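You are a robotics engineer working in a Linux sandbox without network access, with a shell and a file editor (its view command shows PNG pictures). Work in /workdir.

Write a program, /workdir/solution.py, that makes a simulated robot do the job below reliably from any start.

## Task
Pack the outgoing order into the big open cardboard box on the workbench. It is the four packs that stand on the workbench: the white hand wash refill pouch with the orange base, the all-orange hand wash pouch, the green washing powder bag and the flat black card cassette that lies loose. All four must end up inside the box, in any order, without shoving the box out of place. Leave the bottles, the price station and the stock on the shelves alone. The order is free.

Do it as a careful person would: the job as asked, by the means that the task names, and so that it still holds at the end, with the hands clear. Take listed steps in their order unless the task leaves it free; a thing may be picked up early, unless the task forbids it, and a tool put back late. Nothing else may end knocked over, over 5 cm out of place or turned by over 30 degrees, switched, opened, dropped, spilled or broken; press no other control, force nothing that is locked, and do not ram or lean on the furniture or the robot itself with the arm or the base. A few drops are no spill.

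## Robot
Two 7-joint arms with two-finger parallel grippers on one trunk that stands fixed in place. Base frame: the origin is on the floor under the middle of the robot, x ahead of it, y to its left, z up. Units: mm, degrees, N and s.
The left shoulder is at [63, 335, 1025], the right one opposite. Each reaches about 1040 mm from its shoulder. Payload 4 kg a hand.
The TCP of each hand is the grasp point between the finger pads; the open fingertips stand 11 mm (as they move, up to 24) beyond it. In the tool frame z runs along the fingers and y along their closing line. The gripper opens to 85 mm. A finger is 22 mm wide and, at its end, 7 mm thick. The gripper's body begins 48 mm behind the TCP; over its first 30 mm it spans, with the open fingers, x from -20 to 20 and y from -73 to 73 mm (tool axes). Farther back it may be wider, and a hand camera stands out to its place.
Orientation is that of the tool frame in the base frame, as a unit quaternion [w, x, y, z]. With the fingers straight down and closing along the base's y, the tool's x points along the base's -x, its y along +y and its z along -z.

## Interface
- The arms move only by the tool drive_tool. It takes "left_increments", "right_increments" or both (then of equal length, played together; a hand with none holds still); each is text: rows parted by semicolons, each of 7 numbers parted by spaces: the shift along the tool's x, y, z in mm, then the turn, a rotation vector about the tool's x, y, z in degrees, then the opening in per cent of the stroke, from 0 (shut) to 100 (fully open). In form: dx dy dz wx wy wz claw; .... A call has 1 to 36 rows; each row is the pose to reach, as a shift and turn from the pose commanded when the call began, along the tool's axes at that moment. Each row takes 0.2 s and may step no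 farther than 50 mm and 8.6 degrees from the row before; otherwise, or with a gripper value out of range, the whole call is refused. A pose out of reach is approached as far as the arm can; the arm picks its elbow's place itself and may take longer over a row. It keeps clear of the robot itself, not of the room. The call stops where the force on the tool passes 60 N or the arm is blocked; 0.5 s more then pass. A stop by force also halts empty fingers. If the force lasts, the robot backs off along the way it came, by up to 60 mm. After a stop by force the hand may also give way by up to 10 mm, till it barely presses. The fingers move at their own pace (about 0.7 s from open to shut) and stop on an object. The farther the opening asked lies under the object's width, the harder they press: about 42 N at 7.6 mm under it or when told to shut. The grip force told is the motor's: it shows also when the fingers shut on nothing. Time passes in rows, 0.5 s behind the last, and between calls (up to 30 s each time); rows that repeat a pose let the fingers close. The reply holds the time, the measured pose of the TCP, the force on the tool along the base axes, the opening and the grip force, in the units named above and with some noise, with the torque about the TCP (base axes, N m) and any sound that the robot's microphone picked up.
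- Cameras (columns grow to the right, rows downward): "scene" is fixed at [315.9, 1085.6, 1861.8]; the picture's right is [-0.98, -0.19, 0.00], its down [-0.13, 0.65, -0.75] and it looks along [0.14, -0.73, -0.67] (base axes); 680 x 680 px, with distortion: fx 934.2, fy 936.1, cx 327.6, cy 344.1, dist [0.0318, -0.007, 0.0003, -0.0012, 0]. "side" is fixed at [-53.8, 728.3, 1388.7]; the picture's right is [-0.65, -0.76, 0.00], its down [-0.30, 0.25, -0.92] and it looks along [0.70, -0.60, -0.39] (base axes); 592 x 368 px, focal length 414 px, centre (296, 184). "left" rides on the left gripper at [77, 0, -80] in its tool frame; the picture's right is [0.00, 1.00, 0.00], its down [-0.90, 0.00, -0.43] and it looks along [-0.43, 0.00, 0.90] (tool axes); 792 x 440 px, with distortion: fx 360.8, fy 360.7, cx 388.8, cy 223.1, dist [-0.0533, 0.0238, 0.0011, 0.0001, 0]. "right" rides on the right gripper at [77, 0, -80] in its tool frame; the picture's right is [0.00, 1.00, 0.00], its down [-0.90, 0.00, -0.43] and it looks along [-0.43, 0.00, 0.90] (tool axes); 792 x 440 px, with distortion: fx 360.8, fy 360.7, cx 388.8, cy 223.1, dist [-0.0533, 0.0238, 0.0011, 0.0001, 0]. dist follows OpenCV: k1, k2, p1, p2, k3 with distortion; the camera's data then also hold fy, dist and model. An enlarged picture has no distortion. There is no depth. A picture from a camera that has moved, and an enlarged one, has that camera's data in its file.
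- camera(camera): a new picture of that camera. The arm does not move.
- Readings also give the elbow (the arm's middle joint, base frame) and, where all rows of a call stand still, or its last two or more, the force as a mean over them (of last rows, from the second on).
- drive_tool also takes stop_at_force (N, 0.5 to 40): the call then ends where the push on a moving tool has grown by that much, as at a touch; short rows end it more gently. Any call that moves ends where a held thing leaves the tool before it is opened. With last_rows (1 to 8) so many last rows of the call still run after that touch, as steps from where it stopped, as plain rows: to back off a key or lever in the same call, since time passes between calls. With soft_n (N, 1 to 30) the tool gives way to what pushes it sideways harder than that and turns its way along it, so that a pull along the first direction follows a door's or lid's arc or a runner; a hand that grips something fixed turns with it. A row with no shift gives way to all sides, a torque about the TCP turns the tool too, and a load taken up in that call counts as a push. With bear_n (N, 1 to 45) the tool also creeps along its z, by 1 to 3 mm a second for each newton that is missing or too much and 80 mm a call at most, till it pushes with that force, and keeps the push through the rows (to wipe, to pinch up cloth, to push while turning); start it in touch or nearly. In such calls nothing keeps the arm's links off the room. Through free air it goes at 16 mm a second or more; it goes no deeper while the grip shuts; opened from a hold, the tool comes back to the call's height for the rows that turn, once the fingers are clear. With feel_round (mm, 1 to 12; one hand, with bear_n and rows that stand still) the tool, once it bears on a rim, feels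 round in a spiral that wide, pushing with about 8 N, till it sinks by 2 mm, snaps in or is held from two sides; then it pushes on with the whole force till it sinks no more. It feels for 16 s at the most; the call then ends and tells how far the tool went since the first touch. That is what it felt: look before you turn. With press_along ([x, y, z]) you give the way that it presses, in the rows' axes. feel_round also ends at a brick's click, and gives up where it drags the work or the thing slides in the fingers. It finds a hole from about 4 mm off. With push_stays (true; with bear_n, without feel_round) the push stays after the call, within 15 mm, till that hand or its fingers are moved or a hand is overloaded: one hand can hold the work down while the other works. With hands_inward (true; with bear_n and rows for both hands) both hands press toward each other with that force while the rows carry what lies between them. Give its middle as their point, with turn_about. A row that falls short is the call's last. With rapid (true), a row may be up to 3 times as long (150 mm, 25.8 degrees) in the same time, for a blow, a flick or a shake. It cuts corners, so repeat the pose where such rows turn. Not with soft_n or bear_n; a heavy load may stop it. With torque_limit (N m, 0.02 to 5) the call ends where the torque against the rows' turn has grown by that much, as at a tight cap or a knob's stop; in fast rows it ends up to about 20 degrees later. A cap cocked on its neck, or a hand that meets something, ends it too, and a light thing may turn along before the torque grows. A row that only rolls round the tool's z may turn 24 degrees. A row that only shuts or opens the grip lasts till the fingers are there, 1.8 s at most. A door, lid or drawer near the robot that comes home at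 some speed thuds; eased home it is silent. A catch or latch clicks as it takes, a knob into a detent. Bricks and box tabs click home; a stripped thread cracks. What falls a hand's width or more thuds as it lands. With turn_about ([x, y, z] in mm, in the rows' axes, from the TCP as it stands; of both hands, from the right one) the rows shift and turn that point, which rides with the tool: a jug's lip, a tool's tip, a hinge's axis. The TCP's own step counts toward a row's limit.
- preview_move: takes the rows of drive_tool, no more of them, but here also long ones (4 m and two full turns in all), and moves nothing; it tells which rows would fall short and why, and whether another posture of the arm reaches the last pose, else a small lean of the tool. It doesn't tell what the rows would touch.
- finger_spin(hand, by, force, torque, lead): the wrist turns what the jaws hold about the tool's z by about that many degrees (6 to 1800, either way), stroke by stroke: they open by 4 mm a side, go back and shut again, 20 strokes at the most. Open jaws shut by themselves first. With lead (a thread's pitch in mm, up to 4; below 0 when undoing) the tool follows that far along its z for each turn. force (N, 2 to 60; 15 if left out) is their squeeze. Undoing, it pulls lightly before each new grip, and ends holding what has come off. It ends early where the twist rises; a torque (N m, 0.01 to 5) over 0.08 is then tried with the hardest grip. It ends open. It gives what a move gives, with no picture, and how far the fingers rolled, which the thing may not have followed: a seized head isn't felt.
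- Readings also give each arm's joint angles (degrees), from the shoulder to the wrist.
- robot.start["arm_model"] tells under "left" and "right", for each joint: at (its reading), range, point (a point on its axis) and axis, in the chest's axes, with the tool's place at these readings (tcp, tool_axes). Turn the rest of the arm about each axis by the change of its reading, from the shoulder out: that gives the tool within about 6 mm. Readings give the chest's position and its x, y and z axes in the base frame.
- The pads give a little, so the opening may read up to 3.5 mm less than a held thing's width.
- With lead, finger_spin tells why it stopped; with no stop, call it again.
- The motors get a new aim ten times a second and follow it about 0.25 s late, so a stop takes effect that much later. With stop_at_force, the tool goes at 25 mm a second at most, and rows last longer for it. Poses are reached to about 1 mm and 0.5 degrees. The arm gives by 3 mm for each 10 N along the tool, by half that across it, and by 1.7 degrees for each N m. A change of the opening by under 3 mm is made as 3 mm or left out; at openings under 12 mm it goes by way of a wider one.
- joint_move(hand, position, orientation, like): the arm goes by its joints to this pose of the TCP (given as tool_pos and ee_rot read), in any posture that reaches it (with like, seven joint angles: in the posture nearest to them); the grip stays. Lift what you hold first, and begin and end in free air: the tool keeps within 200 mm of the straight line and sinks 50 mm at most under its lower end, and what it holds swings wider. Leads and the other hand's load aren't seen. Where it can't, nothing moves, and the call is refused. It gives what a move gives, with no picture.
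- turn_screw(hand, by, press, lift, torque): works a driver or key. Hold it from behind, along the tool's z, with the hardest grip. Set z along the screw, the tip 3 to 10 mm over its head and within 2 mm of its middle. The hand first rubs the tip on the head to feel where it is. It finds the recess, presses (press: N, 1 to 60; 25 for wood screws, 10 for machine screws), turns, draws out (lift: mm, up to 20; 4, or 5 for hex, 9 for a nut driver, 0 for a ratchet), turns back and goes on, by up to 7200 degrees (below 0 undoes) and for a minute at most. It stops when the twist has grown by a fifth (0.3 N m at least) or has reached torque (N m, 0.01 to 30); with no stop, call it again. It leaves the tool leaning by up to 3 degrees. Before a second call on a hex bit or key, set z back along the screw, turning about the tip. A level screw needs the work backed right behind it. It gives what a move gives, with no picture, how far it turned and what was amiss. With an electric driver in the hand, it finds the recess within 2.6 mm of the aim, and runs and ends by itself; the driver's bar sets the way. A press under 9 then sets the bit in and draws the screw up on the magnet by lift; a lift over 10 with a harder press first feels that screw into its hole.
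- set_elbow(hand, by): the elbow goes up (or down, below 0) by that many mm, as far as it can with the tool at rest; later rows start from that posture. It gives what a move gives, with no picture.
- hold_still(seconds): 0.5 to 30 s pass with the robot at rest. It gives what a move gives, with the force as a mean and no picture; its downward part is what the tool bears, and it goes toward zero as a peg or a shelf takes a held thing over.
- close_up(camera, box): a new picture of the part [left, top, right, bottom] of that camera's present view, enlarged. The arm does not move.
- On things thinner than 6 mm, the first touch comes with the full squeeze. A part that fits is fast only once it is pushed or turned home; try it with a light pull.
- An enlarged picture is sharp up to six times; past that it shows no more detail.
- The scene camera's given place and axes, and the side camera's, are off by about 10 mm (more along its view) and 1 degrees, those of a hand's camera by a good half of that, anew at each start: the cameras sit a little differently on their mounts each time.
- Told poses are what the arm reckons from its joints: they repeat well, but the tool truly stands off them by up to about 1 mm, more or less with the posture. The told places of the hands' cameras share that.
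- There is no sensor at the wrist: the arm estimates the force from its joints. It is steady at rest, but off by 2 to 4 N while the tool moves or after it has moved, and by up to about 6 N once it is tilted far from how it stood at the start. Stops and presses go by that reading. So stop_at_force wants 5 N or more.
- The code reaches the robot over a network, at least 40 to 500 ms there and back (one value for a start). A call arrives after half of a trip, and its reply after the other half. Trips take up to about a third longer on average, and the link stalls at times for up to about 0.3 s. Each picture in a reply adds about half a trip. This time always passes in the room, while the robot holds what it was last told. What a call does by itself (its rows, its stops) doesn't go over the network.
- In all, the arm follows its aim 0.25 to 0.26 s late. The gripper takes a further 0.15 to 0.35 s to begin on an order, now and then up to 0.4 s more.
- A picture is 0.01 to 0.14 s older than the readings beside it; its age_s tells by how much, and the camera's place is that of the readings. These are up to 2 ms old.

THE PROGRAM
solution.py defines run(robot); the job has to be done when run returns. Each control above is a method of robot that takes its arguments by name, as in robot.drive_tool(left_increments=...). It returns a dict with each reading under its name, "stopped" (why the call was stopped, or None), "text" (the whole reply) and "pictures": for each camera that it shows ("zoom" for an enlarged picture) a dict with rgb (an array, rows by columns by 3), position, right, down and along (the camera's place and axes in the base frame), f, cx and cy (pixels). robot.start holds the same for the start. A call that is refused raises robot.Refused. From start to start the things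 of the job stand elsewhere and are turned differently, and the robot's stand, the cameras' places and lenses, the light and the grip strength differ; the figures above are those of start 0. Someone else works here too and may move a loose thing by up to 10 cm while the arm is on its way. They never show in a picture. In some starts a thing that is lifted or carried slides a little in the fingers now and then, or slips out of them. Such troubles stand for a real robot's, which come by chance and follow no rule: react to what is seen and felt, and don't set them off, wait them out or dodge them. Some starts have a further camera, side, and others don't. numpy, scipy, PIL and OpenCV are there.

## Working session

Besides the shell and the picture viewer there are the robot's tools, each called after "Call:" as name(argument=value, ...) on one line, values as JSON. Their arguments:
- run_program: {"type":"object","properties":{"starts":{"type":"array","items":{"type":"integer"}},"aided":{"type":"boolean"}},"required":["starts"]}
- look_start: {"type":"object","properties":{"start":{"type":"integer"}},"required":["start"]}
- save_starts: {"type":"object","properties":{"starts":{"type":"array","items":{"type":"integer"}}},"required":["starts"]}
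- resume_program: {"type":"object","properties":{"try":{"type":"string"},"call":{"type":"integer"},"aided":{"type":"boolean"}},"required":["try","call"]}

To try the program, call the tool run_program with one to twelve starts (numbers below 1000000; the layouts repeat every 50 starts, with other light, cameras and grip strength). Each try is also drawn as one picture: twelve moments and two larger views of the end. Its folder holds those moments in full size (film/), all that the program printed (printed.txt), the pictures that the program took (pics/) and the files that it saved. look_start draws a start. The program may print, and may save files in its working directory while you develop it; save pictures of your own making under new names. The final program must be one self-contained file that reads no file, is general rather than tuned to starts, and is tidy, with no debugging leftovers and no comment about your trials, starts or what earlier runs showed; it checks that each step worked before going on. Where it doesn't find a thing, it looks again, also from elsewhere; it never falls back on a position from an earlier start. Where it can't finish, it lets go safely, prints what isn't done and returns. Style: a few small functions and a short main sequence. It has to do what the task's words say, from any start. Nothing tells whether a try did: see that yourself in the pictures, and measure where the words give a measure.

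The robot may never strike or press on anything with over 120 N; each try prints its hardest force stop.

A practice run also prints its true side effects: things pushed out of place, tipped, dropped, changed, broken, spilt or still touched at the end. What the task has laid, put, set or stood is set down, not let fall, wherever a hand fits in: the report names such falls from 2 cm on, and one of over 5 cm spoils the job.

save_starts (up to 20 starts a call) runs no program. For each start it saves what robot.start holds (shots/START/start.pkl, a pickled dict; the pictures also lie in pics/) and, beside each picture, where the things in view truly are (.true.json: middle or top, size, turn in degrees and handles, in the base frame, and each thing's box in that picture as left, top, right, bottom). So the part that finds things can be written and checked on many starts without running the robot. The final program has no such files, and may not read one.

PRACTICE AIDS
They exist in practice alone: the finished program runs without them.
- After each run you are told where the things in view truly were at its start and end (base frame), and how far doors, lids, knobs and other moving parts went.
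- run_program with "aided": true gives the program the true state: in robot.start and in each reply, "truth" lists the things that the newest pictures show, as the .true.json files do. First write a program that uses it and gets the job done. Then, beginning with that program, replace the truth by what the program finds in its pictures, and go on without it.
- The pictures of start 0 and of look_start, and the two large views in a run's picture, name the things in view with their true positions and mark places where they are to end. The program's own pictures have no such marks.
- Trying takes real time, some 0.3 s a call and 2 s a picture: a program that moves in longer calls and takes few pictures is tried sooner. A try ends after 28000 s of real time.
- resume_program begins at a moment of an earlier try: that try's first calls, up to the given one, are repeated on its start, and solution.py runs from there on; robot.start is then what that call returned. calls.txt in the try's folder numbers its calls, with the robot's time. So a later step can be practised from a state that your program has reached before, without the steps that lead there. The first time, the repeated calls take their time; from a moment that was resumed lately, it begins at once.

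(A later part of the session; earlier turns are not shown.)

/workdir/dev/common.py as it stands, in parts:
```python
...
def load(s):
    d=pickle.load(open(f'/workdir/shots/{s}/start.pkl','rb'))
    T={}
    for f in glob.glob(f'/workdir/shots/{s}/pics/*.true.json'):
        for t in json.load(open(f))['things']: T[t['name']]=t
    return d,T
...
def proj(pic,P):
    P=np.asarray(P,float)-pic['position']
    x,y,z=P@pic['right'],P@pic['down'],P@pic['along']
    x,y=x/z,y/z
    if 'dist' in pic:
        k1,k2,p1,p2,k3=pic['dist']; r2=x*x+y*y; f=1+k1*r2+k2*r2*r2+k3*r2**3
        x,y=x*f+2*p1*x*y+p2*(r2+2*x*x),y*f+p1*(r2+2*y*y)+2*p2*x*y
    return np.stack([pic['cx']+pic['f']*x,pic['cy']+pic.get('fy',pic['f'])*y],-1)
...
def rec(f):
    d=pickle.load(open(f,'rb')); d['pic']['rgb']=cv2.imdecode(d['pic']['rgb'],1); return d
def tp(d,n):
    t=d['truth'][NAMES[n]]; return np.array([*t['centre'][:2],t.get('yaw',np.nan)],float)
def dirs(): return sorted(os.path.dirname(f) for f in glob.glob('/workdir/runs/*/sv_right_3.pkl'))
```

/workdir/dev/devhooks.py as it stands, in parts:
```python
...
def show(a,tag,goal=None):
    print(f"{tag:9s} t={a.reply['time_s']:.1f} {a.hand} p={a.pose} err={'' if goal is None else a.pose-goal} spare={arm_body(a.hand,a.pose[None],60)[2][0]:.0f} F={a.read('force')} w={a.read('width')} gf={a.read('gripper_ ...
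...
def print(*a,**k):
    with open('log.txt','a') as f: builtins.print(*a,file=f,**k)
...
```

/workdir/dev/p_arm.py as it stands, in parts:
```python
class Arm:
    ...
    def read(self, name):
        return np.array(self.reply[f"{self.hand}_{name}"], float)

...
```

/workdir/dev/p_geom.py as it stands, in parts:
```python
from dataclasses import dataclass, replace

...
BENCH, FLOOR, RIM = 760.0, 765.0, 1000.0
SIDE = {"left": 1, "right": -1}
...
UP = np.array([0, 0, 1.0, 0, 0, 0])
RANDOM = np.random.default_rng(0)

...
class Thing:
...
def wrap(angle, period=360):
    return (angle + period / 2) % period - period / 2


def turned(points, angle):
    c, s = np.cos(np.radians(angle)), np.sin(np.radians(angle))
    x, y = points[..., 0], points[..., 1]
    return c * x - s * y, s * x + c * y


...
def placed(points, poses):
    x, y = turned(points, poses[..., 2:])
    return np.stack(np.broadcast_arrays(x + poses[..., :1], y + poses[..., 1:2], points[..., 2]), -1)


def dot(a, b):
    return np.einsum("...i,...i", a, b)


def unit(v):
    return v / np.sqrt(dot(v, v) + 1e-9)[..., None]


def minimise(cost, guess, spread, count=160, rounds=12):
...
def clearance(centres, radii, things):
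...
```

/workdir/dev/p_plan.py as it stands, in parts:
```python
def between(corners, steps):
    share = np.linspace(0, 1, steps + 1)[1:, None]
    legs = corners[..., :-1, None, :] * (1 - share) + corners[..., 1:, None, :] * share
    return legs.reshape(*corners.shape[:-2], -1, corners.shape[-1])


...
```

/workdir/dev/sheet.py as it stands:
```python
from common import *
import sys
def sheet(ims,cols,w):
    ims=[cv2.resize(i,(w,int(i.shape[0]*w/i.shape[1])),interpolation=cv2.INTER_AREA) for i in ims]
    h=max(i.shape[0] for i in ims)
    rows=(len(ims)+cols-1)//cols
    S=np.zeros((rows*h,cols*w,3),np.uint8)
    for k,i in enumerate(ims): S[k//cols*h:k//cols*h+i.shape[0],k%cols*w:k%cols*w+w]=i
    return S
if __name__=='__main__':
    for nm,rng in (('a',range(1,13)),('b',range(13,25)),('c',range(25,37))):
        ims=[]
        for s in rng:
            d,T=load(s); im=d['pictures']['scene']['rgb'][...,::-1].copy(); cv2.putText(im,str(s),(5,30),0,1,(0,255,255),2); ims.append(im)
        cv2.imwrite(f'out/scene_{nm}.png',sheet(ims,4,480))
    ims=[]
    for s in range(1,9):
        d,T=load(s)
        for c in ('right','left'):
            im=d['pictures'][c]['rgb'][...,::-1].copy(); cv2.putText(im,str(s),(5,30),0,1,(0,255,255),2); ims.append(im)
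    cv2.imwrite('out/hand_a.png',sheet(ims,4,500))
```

View /workdir/dev/out/v2.png

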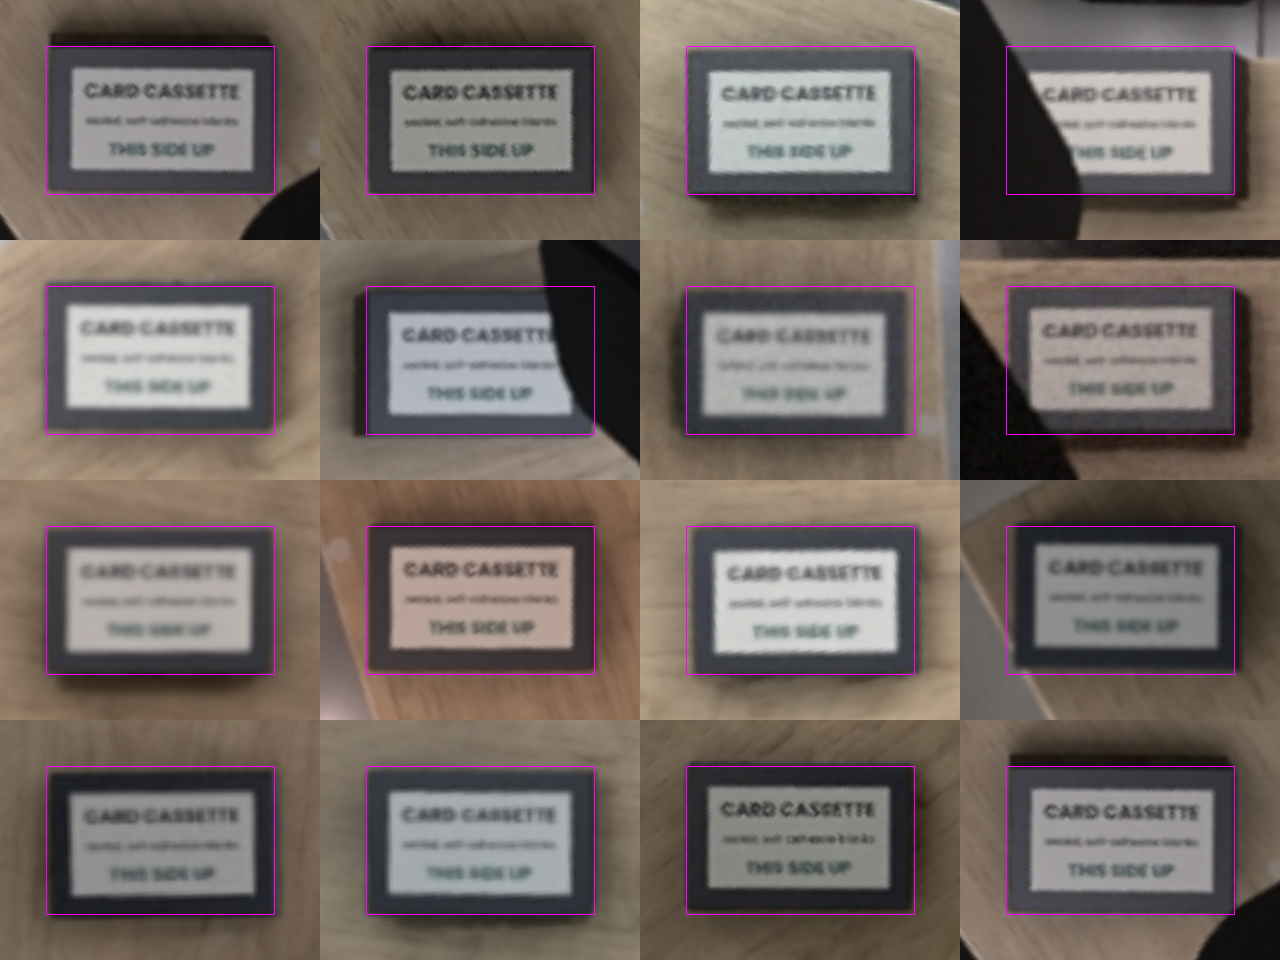

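```bash
cd /workdir/dev; export OMP_NUM_THREADS=1; cat > p_see.py <<'E'


def ramp(value, none, full):
    return np.clip((value - none) / (full - none), 0, 1)


class Camera:
    """A hand camera, with the error of its mount and the look of the bench in its colours."""

    def __init__(self):
        self.offset, self.wood = np.zeros(6), np.zeros(3)


class View:
    def __init__(self, picture, camera):
        self.camera = camera
        self.position = np.array(picture["position"])
        self.axes = np.array([picture[k] for k in ("right", "down", "along")])
        self.lens = np.array([[picture["f"], 0, picture["cx"]], [0, picture["fy"], picture["cy"]], [0, 0, 1]])
        self.rgb = cv2.undistort(picture["rgb"], self.lens, np.array(picture["dist"]))
        v, u = np.indices(self.rgb.shape[:2])
        x, y = (u - picture["cx"]) / picture["f"], (v - picture["cy"]) / picture["fy"] - .2
        fingers = (y > 0) & (abs(abs(x) - .38 - .62 * y) < .1 + .5 * y)
        self.free = cv2.erode(np.uint8(self.rgb.any(2) & ~fingers), np.ones((9, 9)), borderValue=0)
        r, g, b = cv2.split(np.log(cv2.GaussianBlur(np.float32(self.rgb), (0, 0), 1) + 6))
        self.tones = cv2.merge([r - b, g - (r + b) / 2, (r + g + b) / 3])

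    def mount(self, offset):
        return self.position + offset[:3] @ self.axes, Rotation.from_rotvec(offset[3:], degrees=True).as_matrix().T @ self.axes

    def project(self, points):
        position, axes = self.mount(self.camera.offset)
        seen = np.float32(points - position) @ np.float32(self.lens @ axes).T
        return seen[..., :2] / np.maximum(seen[..., 2:], 1)

    def index(self, pixels):
        rows, columns = self.free.shape
        return np.clip(pixels[..., 1] + .5, 0, rows - 1).astype(int) * columns + np.clip(pixels[..., 0] + .5, 0, columns - 1).astype(int)

    @cached_property
    def evidence(self):
        """Pixel by pixel, blurred and sharp: the colours that the packs have, then the edges by their direction."""
        warm, green, light = np.moveaxis(self.tones - self.camera.wood, -1, 0)
        cool = ramp(warm, -.1, -.2) * ramp(warm, -.75, -.55)
        colours = {"white": cool * ramp(green, .02, -.01) * ramp(light, -.4, .1),
                   "green": cool * ramp(green, .01, .04),
                   "orange": ramp(warm, .35, .8) * ramp(light, -1.2, -.7),
                   "black": ramp(warm, -.1, -.3) * ramp(light, .1, -.3),
                   "card": ramp(warm, -.2, -.08) * ramp(warm, .7, .4)}
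        dx, dy = (cv2.Sobel(self.tones * np.float32([1, 2, 1.5]), -1, *order) / 8 for order in ((1, 0), (0, 1)))
        power = cv2.GaussianBlur((dx * dx + dy * dy).sum(2), (0, 0), 5) + .02 ** 2
        edges = [(dy * dy - dx * dx).sum(2) / power, -2 * (dx * dy).sum(2) / power]
        maps = np.float32(np.dstack([colours[name] for name in COLOURS] + edges) * self.free[..., None])
        blurred = cv2.GaussianBlur(maps, (0, 0), 4) * self.free[..., None]
        return [m.reshape(-1, maps.shape[2]) for m in (blurred, maps)]


def calibrate(views, cameras):
    """Finds how the hand cameras sit on their mounts, from the points that several views share."""
    sift, rays, marks = cv2.SIFT_create(2500, contrastThreshold=.02), [], []
    for view in views:
        points, described = sift.detectAndCompute(view.rgb, view.free)
        rays.append(unit(np.array([(*point.pt, 1) for point in points]) @ np.linalg.inv(view.lens).T))
        marks.append(described)
    pairs = np.array([(i, j, *rays[i][best.queryIdx], *rays[j][best.trainIdx]) for j in range(len(views)) for i in range(j)
                      for best, second in cv2.BFMatcher().knnMatch(marks[i], marks[j], k=2) if best.distance < .75 * second.distance])

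    def meet(offsets, pairs):
        mounts = [view.mount(offsets.reshape(-1, 6)[cameras.index(view.camera)]) for view in views]
        positions, axes = (np.array(part) for part in zip(*mounts))
        i, j = pairs[:, :2].T.astype(int)
        a, b = (pairs[:, None, 2:5] @ axes[i])[:, 0], (pairs[:, None, 5:] @ axes[j])[:, 0]
        base, normal = positions[j] - positions[i], np.cross(a, b)
        depths = np.array([dot(np.cross(base, ray), normal) / (dot(normal, normal) + 1e-9) for ray in (b, a)])
        usable = (depths.min(0) > 180) & (dot(normal, normal) > .01)
        return 360 * dot(base, unit(normal)) / (np.hypot(*depths) + 1e-9), positions[i, 2] + a[:, 2] * depths[0] - BENCH, usable

    spread = np.tile([5, 5, 5, .5, .5, .5], len(cameras))
    offsets, on_bench = 0 * spread, []
    miss, _, usable = meet(offsets, pairs)
    pairs = pairs[usable & (abs(miss) < 10)]

    def errors(offsets):
        miss, height, _ = meet(offsets, pairs)
        return np.r_[miss, height[on_bench] / 5, offsets / spread]

    for scale in (3, 1, .5):
        offsets = least_squares(errors, offsets, loss="cauchy", f_scale=scale, x_scale=spread).x
        on_bench = abs(meet(offsets, pairs)[1]) < 10
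    bench = np.mgrid[480:900:10, -450:450:10, BENCH:BENCH + 1].reshape(3, -1).T
    for camera, offset in zip(cameras, offsets.reshape(-1, 6)):
        camera.offset = offset
        spots = [(view, view.index(view.project(bench))) for view in views if view.camera is camera]
        camera.wood = np.median(np.vstack([view.tones.reshape(-1, 3)[at[view.free.flat[at] > 0]] for view, at in spots]), 0)


def ring(half_x, half_y, z):
    return [(half_x * x, half_y * y, z) for x, y in ((1, 1), (-1, 1), (-1, -1), (1, -1), (1, 1))]


def outline(thing):
    """Chains of points along a thing's edges, and spots on it with the colours that they may show."""
    w, t, h = thing.size
    if thing.name == "box":
        rim = between(np.array(ring(w / 2 + 3, t / 2 + 3, RIM)), 10)
        return [np.vstack([rim[-1], rim])], [(*point, "card") for point in rim[::4]]
    top = BENCH + h
    if not thing.soft:
        label = between(np.array(ring(45.5, 25, top)), 4)
        frame = between(np.array(ring(w / 2 - 6, t / 2 - 6, top)), 2)
        return [np.vstack([label[-1], label])], ([(*point, "black") for point in frame]
                                                 + [(x, y, top, "white") for x in (-38, -13, 13, 38) for y in (-9, 6)])
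    side = np.array([(w / 2 - inset, 0, top - down) for down, inset in ((0, 0), (20, 1), (40, 3), (60, 6), (85, 9), (110, 12))])
    seam = np.linspace(side[0], side[0] * [-1, 1, 1], 13)
    rows = {"green": ("green", "green", "green white", "green white"), "orange": ("orange", "orange white", "orange", "orange"),
            "white": ("white", "white", "white orange", "white orange")}[thing.name]
    return [seam, side, side * [-1, 1, 1]], [(x * (w / 2 - inset), 0, top - down, colours) for x in (-1, -.33, .33, 1)
                                             for down, inset, colours in zip((6, 35, 75, 150), (8, 10, 16, 22), rows)]


def likeness(thing, views, poses, sharp):
    chains, spots = outline(thing)
    points = np.vstack(chains + [[spot[:3] for spot in spots]])
    ends = np.cumsum([len(chain) for chain in chains])
    starts = np.setdiff1d(np.arange(ends[-1]), ends - 1)
    wanted = np.float32([[name in spot[3] for name in COLOURS] for spot in spots])
    world = placed(points, poses)
    sums = np.zeros((4, len(poses)))
    for view in views:
        pixels, maps = view.project(world), view.evidence[sharp]
        step = pixels[:, starts + 1] - pixels[:, starts]
        dx, dy = step[..., 0], step[..., 1]
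        on_edge, on_spot = view.index(pixels[:, starts] + step / 2), view.index(pixels[:, ends[-1]:])
        sums += [((maps[on_edge, -2] * (dx * dx - dy * dy) + maps[on_edge, -1] * 2 * dx * dy) / (dx * dx + dy * dy + 4)).mean(1),
                 view.free.flat[on_edge].mean(1), dot(maps[on_spot, :-2], wanted).mean(1), view.free.flat[on_spot].mean(1)]
    return sums[0] / (sums[1] + .2 * len(views)), sums[2] / (sums[3] + .2 * len(views))


def match(thing, views, poses, sharp):
    edges, colours = likeness(thing, views, poses, sharp)
    return edges * (colours + .1) + .3 * colours


def locate(thing, views, low, high):
    """The pose between the corners low and high that fits the views best, and how well."""
    poses = np.mgrid[low[0]:high[0]:12, low[1]:high[1]:12, 0:180:(12 if thing.kg else 6)].reshape(3, -1).T.astype(float)
    scores = np.concatenate([match(thing, views, part, 0) for part in np.array_split(poses, len(poses) // 4000 + 1)])
    fits = []
    for _ in range(5):
        guess = poses[scores.argmax()]
        scores[(abs(poses[:, :2] - guess[:2]).max(1) < 20) & (abs(wrap(poses[:, 2] - guess[2], 180)) < 20)] = -1
        fits.append(minimise(lambda trials: -match(thing, views, trials, 1), guess, [7, 7, 5], 120, 8))
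    pose, cost = min(fits, key=lambda fit: fit[1])
    return pose, -cost
E
sed -i 's/^from dataclasses import dataclass, replace/from dataclasses import dataclass, replace\nfrom functools import cached_property/; s/^RANDOM = /COLOURS = ("white", "green", "orange", "black", "card")\nRANDOM = /' p_geom.py
cat > ld.py <<'E'
from common import *
import time,sys
for f in ('p_geom','p_plan','p_see'): exec(open(f'/workdir/dev/{f}.py').read())
def things():
    return {t.name:t for t in [Thing('box',(365,275,240)),Thing('cassette',(114,74,30),.2),Thing('green',(160,78,220),1.05),Thing('orange',(135,74,225),.75),Thing('white',(125,72,225),.75)]}
def survey(d):
    cams={h:Camera() for h in SIDE}; rs=[rec(f'{d}/sv_{h}_{k}.pkl') for h in SIDE for k in range(4)]
    views=[View(r['pic'],cams[r['hand']]) for r in rs]; key='/workdir/dev/out/cam_'+d.split('/')[-1]+'.pkl'
    if os.path.exists(key):
        for c,v in zip(cams.values(),pickle.load(open(key,'rb'))): c.offset,c.wood=v
    else:
        calibrate(views,list(cams.values())); pickle.dump([(c.offset,c.wood) for c in cams.values()],open(key,'wb'))
    return cams,views,rs[-1]
def perr(p,t):
    u,v=turned(p[:2]-t[:2],-t[2]); return np.array([u,v,wrap(p[2]-t[2],180)])
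E
cat > t_see.py <<'E'
from ld import *
seen={}
for d in dirs(): seen[d.split('start')[-1]]=d
for d in list(seen.values())[int(sys.argv[1])::int(sys.argv[2])]:
    t0=time.process_time(); cams,views,r=survey(d); s=d.split('/')[-1]+f' {time.process_time()-t0:.1f}s'
    for n,t in things().items():
        t0=time.process_time(); p,sc=locate(t,views,(350,-700),(1000,700)) if t.kg else locate(t,views,(400,-300),(1000,300))
        e=perr(p,tp(r,n)); l=likeness(t,views,p[None],1)
        s+=f' | {n[:3]} {e[0]:3.0f} {e[1]:3.0f} {e[2]:3.0f} s{sc:.2f} e{l[0][0]:.1f} c{l[1][0]:.1f}'
    print(s,f'{time.process_time()-t0:.1f}s',flush=True)
E
(python t_see.py 0 2 > out/a.txt 2>&1 & python t_see.py 1 2 > out/b.txt 2>&1; wait); cat out/a.txt out/b.txt
```

```text
008_start0 1.7s | box   3   5  -0 s1.36 e1.4 c0.7 | cas  -0   0   2 s2.13 e2.2 c0.8 | gre  -2  -4   0 s1.35 e1.7 c0.6 | ora -253 101  33 s0.79 e1.6 c0.3 | whi  -3  -2  -3 s1.49 e1.9 c0.6 3.0s
011_start1 1.8s | box   1  -0  -0 s1.15 e1.2 c0.7 | cas   1  -1  -1 s1.82 e2.1 c0.7 | gre  -0  -0  -1 s1.05 e1.2 c0.6 | ora   2  -2  -2 s0.72 e1.0 c0.5 | whi   1  -4  -1 s0.94 e0.9 c0.7 2.8s
011_start12 1.7s | box  -8   6   0 s1.07 e1.3 c0.6 | cas  -2  -1   1 s1.75 e2.0 c0.7 | gre  -0  -3   0 s1.60 e2.1 c0.6 | ora   2   1  -2 s0.74 e1.1 c0.5 | whi  -5  -2  -2 s1.29 e1.5 c0.6 2.7s
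020_start14 2.2s | box   1   7   0 s1.20 e1.4 c0.6 | cas   0   1   0 s1.89 e2.2 c0.7 | gre   1  -1  -1 s1.30 e1.7 c0.6 | ora   2   0  -2 s0.93 e1.5 c0.4 | whi  -0  -3  -3 s1.31 e1.4 c0.7 2.7s
011_start2 1.7s | box   3  -1  -0 s1.58 e1.8 c0.7 | cas   1   1  -0 s1.73 e1.9 c0.7 | gre   3  -1  -0 s1.19 e1.3 c0.7 | ora   1   1  -3 s1.04 e1.2 c0.6 | whi  -2  -2  -2 s1.25 e1.5 c0.6 2.6s
011_start4 1.9s | box  -6  -1   1 s0.94 e1.3 c0.5 | cas -291 981 -82 s0.75 e1.0 c0.5 | gre  -1  -4   0 s0.78 e0.9 c0.6 | ora  -1  -2  -1 s0.87 e1.3 c0.5 | whi  -0  -1  -4 s0.98 e1.3 c0.5 2.9s
011_start7 2.2s | box  -4  -0   1 s1.18 e1.2 c0.7 | cas   1  -0   0 s2.28 e2.5 c0.7 | gre  -0  -1  -1 s1.68 e2.0 c0.6 | ora   0   1  -3 s1.02 e1.4 c0.5 | whi  -2  -3  -3 s1.64 e1.7 c0.7 2.9s
020_start11 1.7s | box   2   7   0 s1.34 e1.6 c0.6 | cas  -0  -1   1 s2.48 e2.6 c0.8 | gre   1  -1   0 s1.77 e2.1 c0.6 | ora   1  -3  -1 s0.73 e1.5 c0.3 | whi  -1  -3  -2 s1.29 e1.6 c0.6 2.9s
011_start9 1.9s | box  -8   6   0 s1.40 e1.8 c0.6 | cas  -0  -1   0 s2.24 e2.4 c0.7 | gre  -1  -2  -0 s1.32 e1.6 c0.6 | ora -17 -257 -44 s0.69 e1.5 c0.3 | whi  -2  -2  -4 s1.28 e1.8 c0.5 2.7s
020_start17 1.8s | box  -4  -2  -0 s1.16 e1.2 c0.7 | cas   0   1  -1 s1.78 e2.0 c0.7 | gre   1  -5  -1 s1.49 e1.7 c0.7 | ora   1  -5  -1 s0.98 e1.3 c0.5 | whi  -0  -6  -2 s1.37 e1.5 c0.7 2.6s
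020_start19 1.5s | box  -7   8   1 s1.24 e1.3 c0.7 | cas   3   1  -0 s1.08 e1.3 c0.6 | gre  -3  -4  -1 s1.09 e1.3 c0.6 | ora  28 -203  30 s0.52 e1.2 c0.3 | whi   2  -5  -1 s1.15 e1.3 c0.7 2.8s
020_start22 2.0s | box   1   2   0 s1.18 e1.4 c0.6 | cas  -2   1  -1 s2.23 e2.3 c0.8 | gre   2  -1  -1 s1.72 e2.1 c0.6 | ora   1   1  -1 s0.67 e1.0 c0.5 | whi   1  -3  -2 s1.08 e1.4 c0.6 2.8s
006_start20 2.1s | box   1  -1   1 s1.24 e1.4 c0.6 | cas   1  -0  -0 s1.98 e2.2 c0.7 | gre  -1  -1  -1 s1.84 e2.1 c0.7 | ora  -0  -3  -2 s1.09 e1.2 c0.6 | whi   3  -3  -2 s0.91 e1.0 c0.6 2.8s
020_start10 1.8s | box   3  -0  -0 s1.26 e1.4 c0.7 | cas  -1   1  -1 s2.19 e2.3 c0.7 | gre  -1  -2   1 s1.61 e1.8 c0.7 | ora   1   1  -2 s0.82 e1.3 c0.4 | whi   1  -5  -2 s1.34 e1.5 c0.7 2.6s
020_start13 1.8s | box   2  -2  -0 s1.17 e1.4 c0.6 | cas  -0   1  -0 s1.58 e1.9 c0.6 | gre   1  -1   0 s1.18 e1.7 c0.5 | ora  -1   0  -2 s0.93 e1.4 c0.5 | whi   1  -2   0 s0.84 e1.1 c0.5 2.8s
008_start15 1.4s | box  -6   3  -0 s1.12 e1.2 c0.7 | cas   0   1  -0 s1.89 e2.1 c0.7 | gre  -0  -2   1 s1.09 e1.4 c0.6 | ora   2  -1  -1 s0.66 e1.1 c0.4 | whi   0  -3  -2 s1.55 e1.7 c0.7 2.7s
011_start3 2.0s | box  -1   0  -1 s0.99 e1.0 c0.7 | cas  -1  -0  -1 s0.83 e1.5 c0.4 | gre  -2  -3  -1 s1.20 e1.9 c0.5 | ora   0  -3  -2 s0.88 e1.4 c0.4 | whi   2  -4  -1 s1.18 e1.4 c0.6 3.0s
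011_start5 1.8s | box  -6  -0   0 s1.43 e1.9 c0.6 | cas  -1  -2   1 s2.18 e2.4 c0.7 | gre  -1  -3   1 s1.60 e2.0 c0.6 | ora -272 -91 -70 s0.54 e1.8 c0.2 | whi  -4  -3  -4 s1.62 e1.7 c0.7 2.8s
011_start8 2.2s | box  -7   6   0 s1.25 e1.5 c0.6 | cas  -1  -1  -0 s2.40 e2.5 c0.8 | gre   1  -2   1 s1.60 e2.1 c0.6 | ora 118 -169 -61 s0.47 e1.6 c0.2 | whi  -1  -4  -3 s1.54 e1.7 c0.7 2.9s
020_start6 1.9s | box  -4   4  -0 s1.41 e1.6 c0.6 | cas   0  -1  -1 s2.32 e2.5 c0.8 | gre  -2  -4  -1 s1.34 e1.6 c0.6 | ora -334 -96 -82 s0.43 e1.4 c0.2 | whi  -4  -2  -3 s1.31 e1.4 c0.7 2.9s
020_start16 1.6s | box   2  -1  -0 s1.03 e1.1 c0.6 | cas  -2  -1  -1 s1.60 e1.8 c0.7 | gre  -3  -4  -0 s1.12 e1.5 c0.5 | ora  -3  -5  -5 s0.59 e0.9 c0.4 | whi   1  -2  -2 s0.68 e0.8 c0.6 2.8s
020_start18 2.0s | box  -6  -2   0 s1.07 e1.4 c0.6 | cas   2  -0   0 s2.11 e2.2 c0.7 | gre   0   0  -1 s0.98 e1.1 c0.6 | ora  -1  -1  -1 s0.57 e1.1 c0.3 | whi   4  -0   0 s0.49 e0.7 c0.4 2.6s
020_start21 1.6s | box  -4   9   0 s1.06 e1.2 c0.6 | cas   0  -2   1 s2.00 e2.2 c0.7 | gre  -0  -5   0 s1.03 e1.1 c0.7 | ora 129 166 -63 s0.74 e1.4 c0.4 | whi  -5   1  -2 s1.42 e1.7 c0.6 3.1s
020_start23 1.7s | box  -7   5   0 s1.20 e1.3 c0.7 | cas  -1   2   1 s1.91 e2.2 c0.7 | gre  -0  -3   0 s1.63 e2.2 c0.6 | ora  -1  -2  -2 s0.69 e1.0 c0.4 | whi   2  -5  -1 s1.15 e1.3 c0.6 2.7s
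```

```bash
cd /workdir/dev; export OMP_NUM_THREADS=1; cat > t_rim.py <<'E'
from ld import *
from sheet import sheet
acc={z:0 for z in (994,1000,1006)}
for d in dirs()[-20:]:
    cams,views,r=survey(d); b=tp(r,'box'); b[2]=wrap(b[2],180)
    for z in acc:
        g=np.mgrid[-230:230:1,-190:190:1,z:z+1].reshape(3,-1).T
        W=placed(g,b)
        for v in views:
            i=v.index(v.project(W)); m=v.evidence[1][i,-2:]
            acc[z]=acc[z]+np.hypot(*m.T).reshape(460,380)
ims=[]
for z,a in acc.items():
    px=a[:,120:260].mean(1); py=a[130:330].mean(0)
    print(z,'x+',px[230+174:230+202].round().astype(int),'\n     x-',px[230-174:230-202:-1].round().astype(int)); print('     y+',py[190+129:190+157].round().astype(int),'\n     y-',py[190-129:190-157:-1].round().astype(int))
    ims.append(cv2.cvtColor(np.uint8(a/a.max()*255),cv2.COLOR_GRAY2BGR))
d='/workdir/runs/011_start4'; cams,views,r=survey(d); t=tp(r,'cassette'); print(t)
for v in views[:4]:
    im=v.rgb[...,::-1].copy(); im[v.free==0]//=2; cv2.circle(im,tuple(v.project(np.r_[t[:2],790]).astype(int).tolist()),40,(255,0,255),1); ims.append(im)
cv2.imwrite('out/v2.png',sheet(ims,4,450))
E
python t_rim.py
```

```text
994 x+ [21 21 22 22 22 23 31 41 52 59 50 50 58 68 79 88 93 95 99 95 87 77 67 58 51 45 42 38] 
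     x- [ 48  63  81  88  77  79  93 115 121  99  78  55  50  49  42  34  26  22  20  19  18  16  17  18  17  17  18  19]
     y+ [49 48 52 58 61 72 74 68 68 64 67 72 73 72 62 53 51 54 54 48 39 32 28 25 23 22 22 24] 
     y- [28 34 41 47 52 51 50 49 55 67 83 89 81 68 56 49 47 46 42 35 30 30 33 37 41 43 43 40]
1000 x+ [ 17  18  20  25  33  42  50  59  70  80  91 101 111 106 104 105 103  93  74  54  40  34  31  30  30  30  31  32] 
     x- [ 13  20  40  77 104  99  88  98 121 130 113  83  62  60  51  45  43  30  17  12  11  12  14  16  16  16  17  19]
     y+ [ 26  37  48  51  56  68  74  74  92 115 111  94  86  84  86  75  56  43  38  31  22  18  18  18  19  21  23  25] 
     y- [13 23 39 51 60 65 60 62 80 91 97 96 86 77 62 52 51 50 46 40 33 27 24 24 25 27 29 31]
1006 x+ [ 34  42  48  57  69  79  85  92  95 101 104 100  97  85  66  58  56  49  40  34  35  35  32  31  31  31  32  34] 
     x- [ 22  27  43  61  68  68  74 100 114 101  86  77  77  74  66  55  43  35  33  30  26  24  24  22  19  18  18  19]
     y+ [ 21  27  43  58  65  74  82  90 101  97  91 100  99  79  61  51  51  55  50  39  30  25  25  25  24  24  26  26] 
     y- [29 33 38 51 64 71 75 80 85 85 85 79 76 78 68 55 46 39 39 32 27 29 29 27 27 28 30 32]
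[522. 434. 174.]
```

View /workdir/dev/out/v2.png

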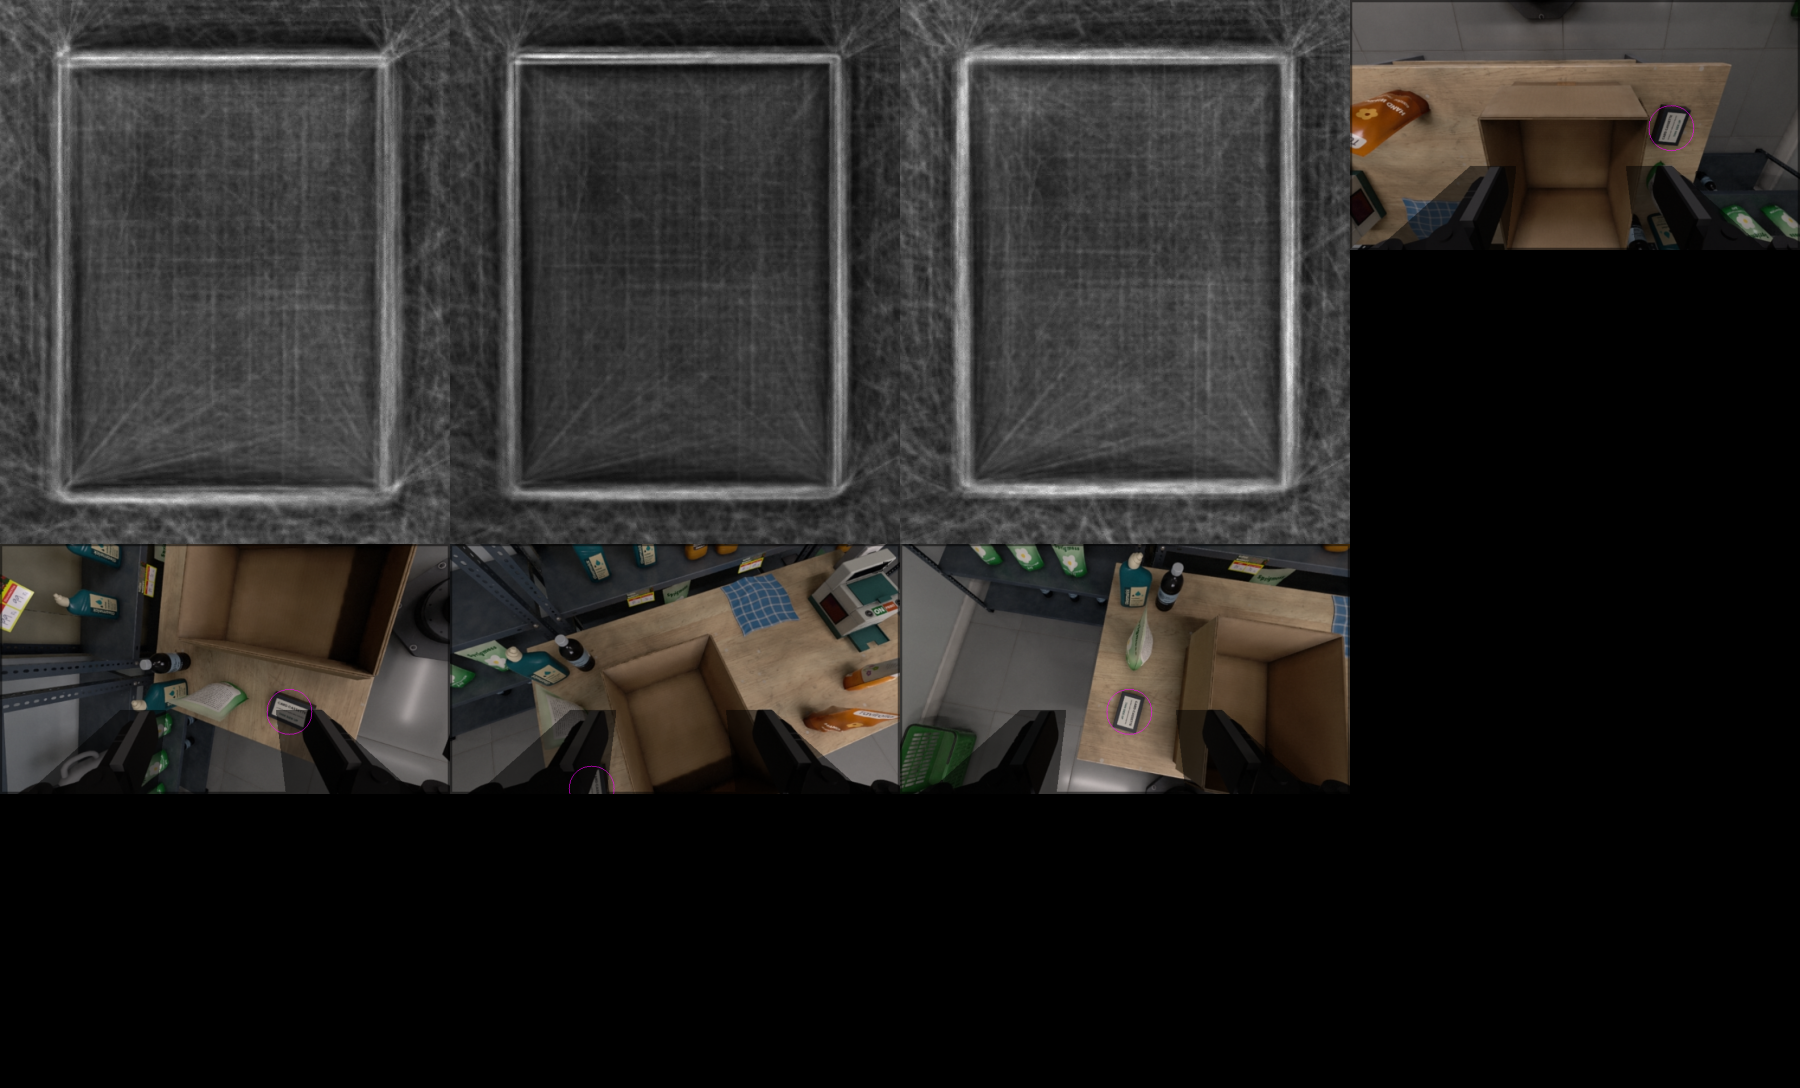

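```bash
cd /workdir/dev; export OMP_NUM_THREADS=1; python - <<'E'
s=open('p_see.py').read()
s=s.replace("fingers = (y > 0) & (abs(abs(x) - .38 - .62 * y) < .1 + .5 * y)","fingers = (y > 0) & (abs(x) > .31 + .3 * y) & (abs(x) < .47 + 1.25 * y)")
s=s.replace("""        rim = between(np.array(ring(w / 2 + 3, t / 2 + 3, RIM)), 10)
        return [np.vstack([rim[-1], rim])], [(*point, "card") for point in rim[::4]]""","""        rims = [ring(w / 2 + out, t / 2 + out, RIM, 6) for out in (-1, 3, 7)]
        return rims, [(*point, "card") for point in rims[1][1::2]]""")
s=s.replace("""def ring(half_x, half_y, z):
    return [(half_x * x, half_y * y, z) for x, y in ((1, 1), (-1, 1), (-1, -1), (1, -1), (1, 1))]""","""def ring(half_x, half_y, z, steps):
    points = between(np.array([(half_x * x, half_y * y, z) for x, y in ((1, 1), (-1, 1), (-1, -1), (1, -1), (1, 1))]), steps)
    return np.vstack([points[-1], points])""")
s=s.replace("""        label = between(np.array(ring(45.5, 25, top)), 4)
        frame = between(np.array(ring(w / 2 - 6, t / 2 - 6, top)), 2)
        return [np.vstack([label[-1], label])], ([(*point, "black") for point in frame]
                                                 + [(x, y, top, "white") for x in (-38, -13, 13, 38) for y in (-9, 6)])""","""        frame = [(*point, "black") for point in ring(w / 2 - 5, t / 2 - 5, top, 2)[1:]]
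        return [ring(45.5, 25, top, 4)], frame + [(x, y, top, "white") for x in (-33, -11, 11, 33) for y in (-8, 8)]""")
s=s[:s.index("def locate")]+'''def locate(thing, views, others, low, high):
    """The pose between the corners low and high that fits the views best, and how well it does."""
    poses = np.mgrid[low[0]:high[0]:12, low[1]:high[1]:12, 0:180:(12 if thing.kg else 6)].reshape(3, -1).T.astype(float)
    poses = poses[clearance(np.insert(poses[:, None, :2], 2, BENCH, -1), 0, others) > 20]
    if not len(poses):
        return None, 0
    scores = np.concatenate([match(thing, views, part, 0) for part in np.array_split(poses, len(poses) // 4000 + 1)])
    for count, spread in ((500, 5), (250, 4), (100, 3), (40, 2), (20, 1.5), (10, 1), (5, .5)):
        trials = poses[np.argsort(-scores)[:count], None] + spread * np.insert(RANDOM.standard_normal((5000 // count, 3)), 0, 0, 0)
        scores = match(thing, views, trials.reshape(-1, 3), 1).reshape(len(trials), -1)
        poses, scores = trials[np.arange(len(trials)), scores.argmax(1)], scores.max(1)
    return poses[scores.argmax()], scores.max()
'''
open('p_see.py','w').write(s)
s=open('ld.py').read()
s=s.replace("Thing('box',(365,275,240))","Thing('box',(362,271,240))").replace("Thing('orange',(135,74,225),.75),Thing('white',(125,72,225),.75)","Thing('white',(125,72,225),.75),Thing('orange',(135,74,225),.75)")
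open('ld.py','w').write(s)
E
cat > t_see.py <<'E'
from ld import *
seen={}
for d in dirs(): seen[d.split('start')[-1]]=d
for d in list(seen.values())[int(sys.argv[1])::int(sys.argv[2])]:
    t0=time.process_time(); cams,views,r=survey(d); s=d.split('/')[-1]; done=[]
    for n,t in things().items():
        t0=time.process_time(); oth=[replace(x,name='solid',size=(x.size[0]+30,x.size[1]+30,30)) if x.name=='box' else x for x in done]
        lim=((350,-700),(1000,700)) if t.kg else ((400,-300),(1000,300))
        p,sc=locate(t,views,oth,*lim); t.pose=p; done.append(t)
        e=perr(p,tp(r,n))
        f=locate(t,views,oth+[replace(t,name='s',size=(150,90,30))],*lim)[1]
        s+=f' | {n[:3]} {e[0]:3.0f} {e[1]:3.0f} {e[2]:3.0f} s{sc:.2f} f{f:.2f}'
    print(s,f'{time.process_time()-t0:.1f}s',flush=True)
E
(python t_see.py 0 2 > out/a.txt 2>&1 & python t_see.py 1 2 > out/b.txt 2>&1; wait); cat out/a.txt out/b.txt
```

```text
008_start0 | box  -2   4  -0 s1.05 f0.68 | cas  -0   0   2 s2.15 f0.78 | gre  -2  -4   0 s1.32 f0.47 | whi  -3  -2  -3 s1.52 f0.65 | ora  -1  -1  -2 s0.79 f0.45 5.5s
011_start1 | box  -0   3   0 s0.89 f0.54 | cas   1  -1  -1 s1.84 f0.72 | gre  -0  -1  -1 s1.06 f0.46 | whi   1  -4  -1 s0.95 f0.60 | ora   2  -2  -2 s0.73 f0.28 4.9s
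011_start12 | box  -3   1   0 s1.07 f0.63 | cas  -2  -1  -0 s1.88 f0.73 | gre  -0  -3   0 s1.65 f0.52 | whi  -5  -2  -2 s1.28 f0.68 | ora   1   1  -2 s0.74 f0.31 5.1s
020_start14 | box  -2   6   0 s0.92 f0.55 | cas   0   1  -0 s1.96 f0.61 | gre   1  -2  -0 s1.28 f0.41 | whi  -0  -2  -2 s1.32 f0.67 | ora   1   0  -2 s0.96 f0.26 5.6s
011_start2 | box   1   1  -0 s1.03 f0.65 | cas   1   1  -1 s1.74 f0.67 | gre   3  -1  -0 s1.21 f0.43 | whi  -2  -2  -2 s1.27 f0.75 | ora   1   1  -3 s1.07 f0.32 5.8s
011_start4 | box  -1   0   1 s0.81 f0.47 | cas -292 980 -82 s0.77 f0.76 | gre  -1  -5  -0 s0.77 f0.47 | whi  -4  -1  -3 s1.00 f0.78 | ora  -1  -2  -1 s0.88 f0.29 5.8s
011_start7 | box  -3   3   0 s0.99 f0.64 | cas   1  -1  -1 s2.31 f0.78 | gre  -0  -1  -1 s1.64 f0.60 | whi  -2  -3  -3 s1.63 f0.78 | ora   0   1  -3 s0.96 f0.36 5.8s
020_start11 | box  -2   5  -0 s1.03 f0.61 | cas  -0  -1   1 s2.53 f0.75 | gre   1  -1   0 s1.77 f0.57 | whi  -1  -3  -2 s1.29 f0.58 | ora   1  -3  -2 s0.75 f0.40 5.4s
011_start9 | box  -3   4   0 s0.93 f0.60 | cas  -0  -2   0 s2.27 f0.62 | gre  -1  -2   0 s1.32 f0.39 | whi  -1  -1  -3 s1.28 f0.53 | ora   2  -1  -2 s0.54 f0.39 6.3s
020_start17 | box  -2   0   0 s0.96 f0.58 | cas   0   2  -1 s1.86 f0.85 | gre   1  -5  -1 s1.53 f0.53 | whi   1  -6  -1 s1.39 f0.70 | ora  -1  -5  -1 s1.02 f0.36 5.6s
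020_start19 | box  -4   4   0 s1.03 f0.68 | cas   4   2   1 s1.21 f0.59 | gre  -4  -5  -1 s1.09 f0.46 | whi   2  -5  -2 s1.17 f0.69 | ora  -1  -2  -2 s0.52 f0.26 4.7s
020_start22 | box  -1   0   0 s0.89 f0.59 | cas  -1  -0  -0 s2.23 f0.61 | gre   1  -1  -1 s1.70 f0.63 | whi  -2  -2  -2 s1.14 f0.58 | ora   1   1  -1 s0.68 f0.24 6.0s
006_start20 | box  -2   3   0 s1.00 f0.59 | cas   1   1   1 s2.08 f0.50 | gre  -1  -2  -1 s1.83 f0.69 | whi   3  -3  -2 s0.89 f0.78 | ora  -0  -3  -2 s1.10 f0.42 5.8s
020_start10 | box   1   2  -0 s0.97 f0.55 | cas  -1   2  -1 s2.27 f0.78 | gre  -1  -2   1 s1.61 f0.58 | whi   1  -5  -2 s1.40 f0.71 | ora   1   1  -2 s0.83 f0.35 5.4s
020_start13 | box  -2  -0  -0 s0.87 f0.50 | cas  -0   2  -1 s1.59 f0.86 | gre   2  -0  -0 s1.21 f0.45 | whi   1  -2   0 s0.86 f0.67 | ora  -1   0  -2 s0.94 f0.28 5.1s
008_start15 | box  -2   5  -0 s0.98 f0.70 | cas   1   0  -1 s1.96 f0.63 | gre  -0  -2   1 s1.11 f0.70 | whi   0  -3  -2 s1.55 f0.54 | ora   0  -3  -1 s0.67 f0.32 6.4s
011_start3 | box  -3   3   0 s0.93 f0.59 | cas  -1  -0  -1 s0.82 f0.71 | gre  -2  -2  -1 s1.20 f0.52 | whi   2  -4  -1 s1.19 f0.70 | ora   0  -3  -1 s0.87 f0.30 5.7s
011_start5 | box  -4   3   1 s1.00 f0.64 | cas  -0  -2   1 s2.18 f0.68 | gre  -1  -3   1 s1.68 f0.58 | whi  -4  -3  -4 s1.66 f0.49 | ora   1  -0  -2 s0.52 f0.33 5.0s
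011_start8 | box  -3   4   0 s0.96 f0.62 | cas  -1  -1  -0 s2.50 f0.72 | gre   1  -2   1 s1.62 f0.48 | whi  -1  -4  -3 s1.62 f0.45 | ora   0  -2  -3 s0.36 f0.22 6.2s
020_start6 | box  -1   4  -1 s0.93 f0.60 | cas   1  -1   0 s2.38 f0.64 | gre  -1  -4   0 s1.37 f0.52 | whi  -3  -2  -3 s1.32 f0.50 | ora   4   1  -1 s0.36 f0.30 6.3s
020_start16 | box  -1   1  -0 s0.94 f0.57 | cas  -2  -1  -0 s1.57 f0.55 | gre  -2  -3   1 s1.12 f0.43 | whi   1  -3  -2 s0.70 f0.66 | ora  -4  -5  -4 s0.60 f0.20 6.2s
020_start18 | box  -3  -1   0 s0.86 f0.57 | cas   2   0   0 s2.24 f0.58 | gre  -0   0  -1 s0.99 f0.37 | whi   4  -0  -0 s0.50 f0.48 | ora  -1  -1  -1 s0.59 f0.21 6.0s
020_start21 | box  -5   3   0 s0.95 f0.55 | cas   0  -2   1 s2.00 f0.69 | gre  -0  -5   0 s1.11 f0.54 | whi  -6   1  -3 s1.43 f0.54 | ora   1   4  -1 s0.68 f0.38 4.9s
020_start23 | box  -2   3   0 s1.02 f0.67 | cas  -1   2   1 s2.00 f0.70 | gre  -0  -3   0 s1.66 f0.68 | whi   1  -5  -1 s1.18 f0.70 | ora  -1  -3  -2 s0.73 f0.31 5.3s
```

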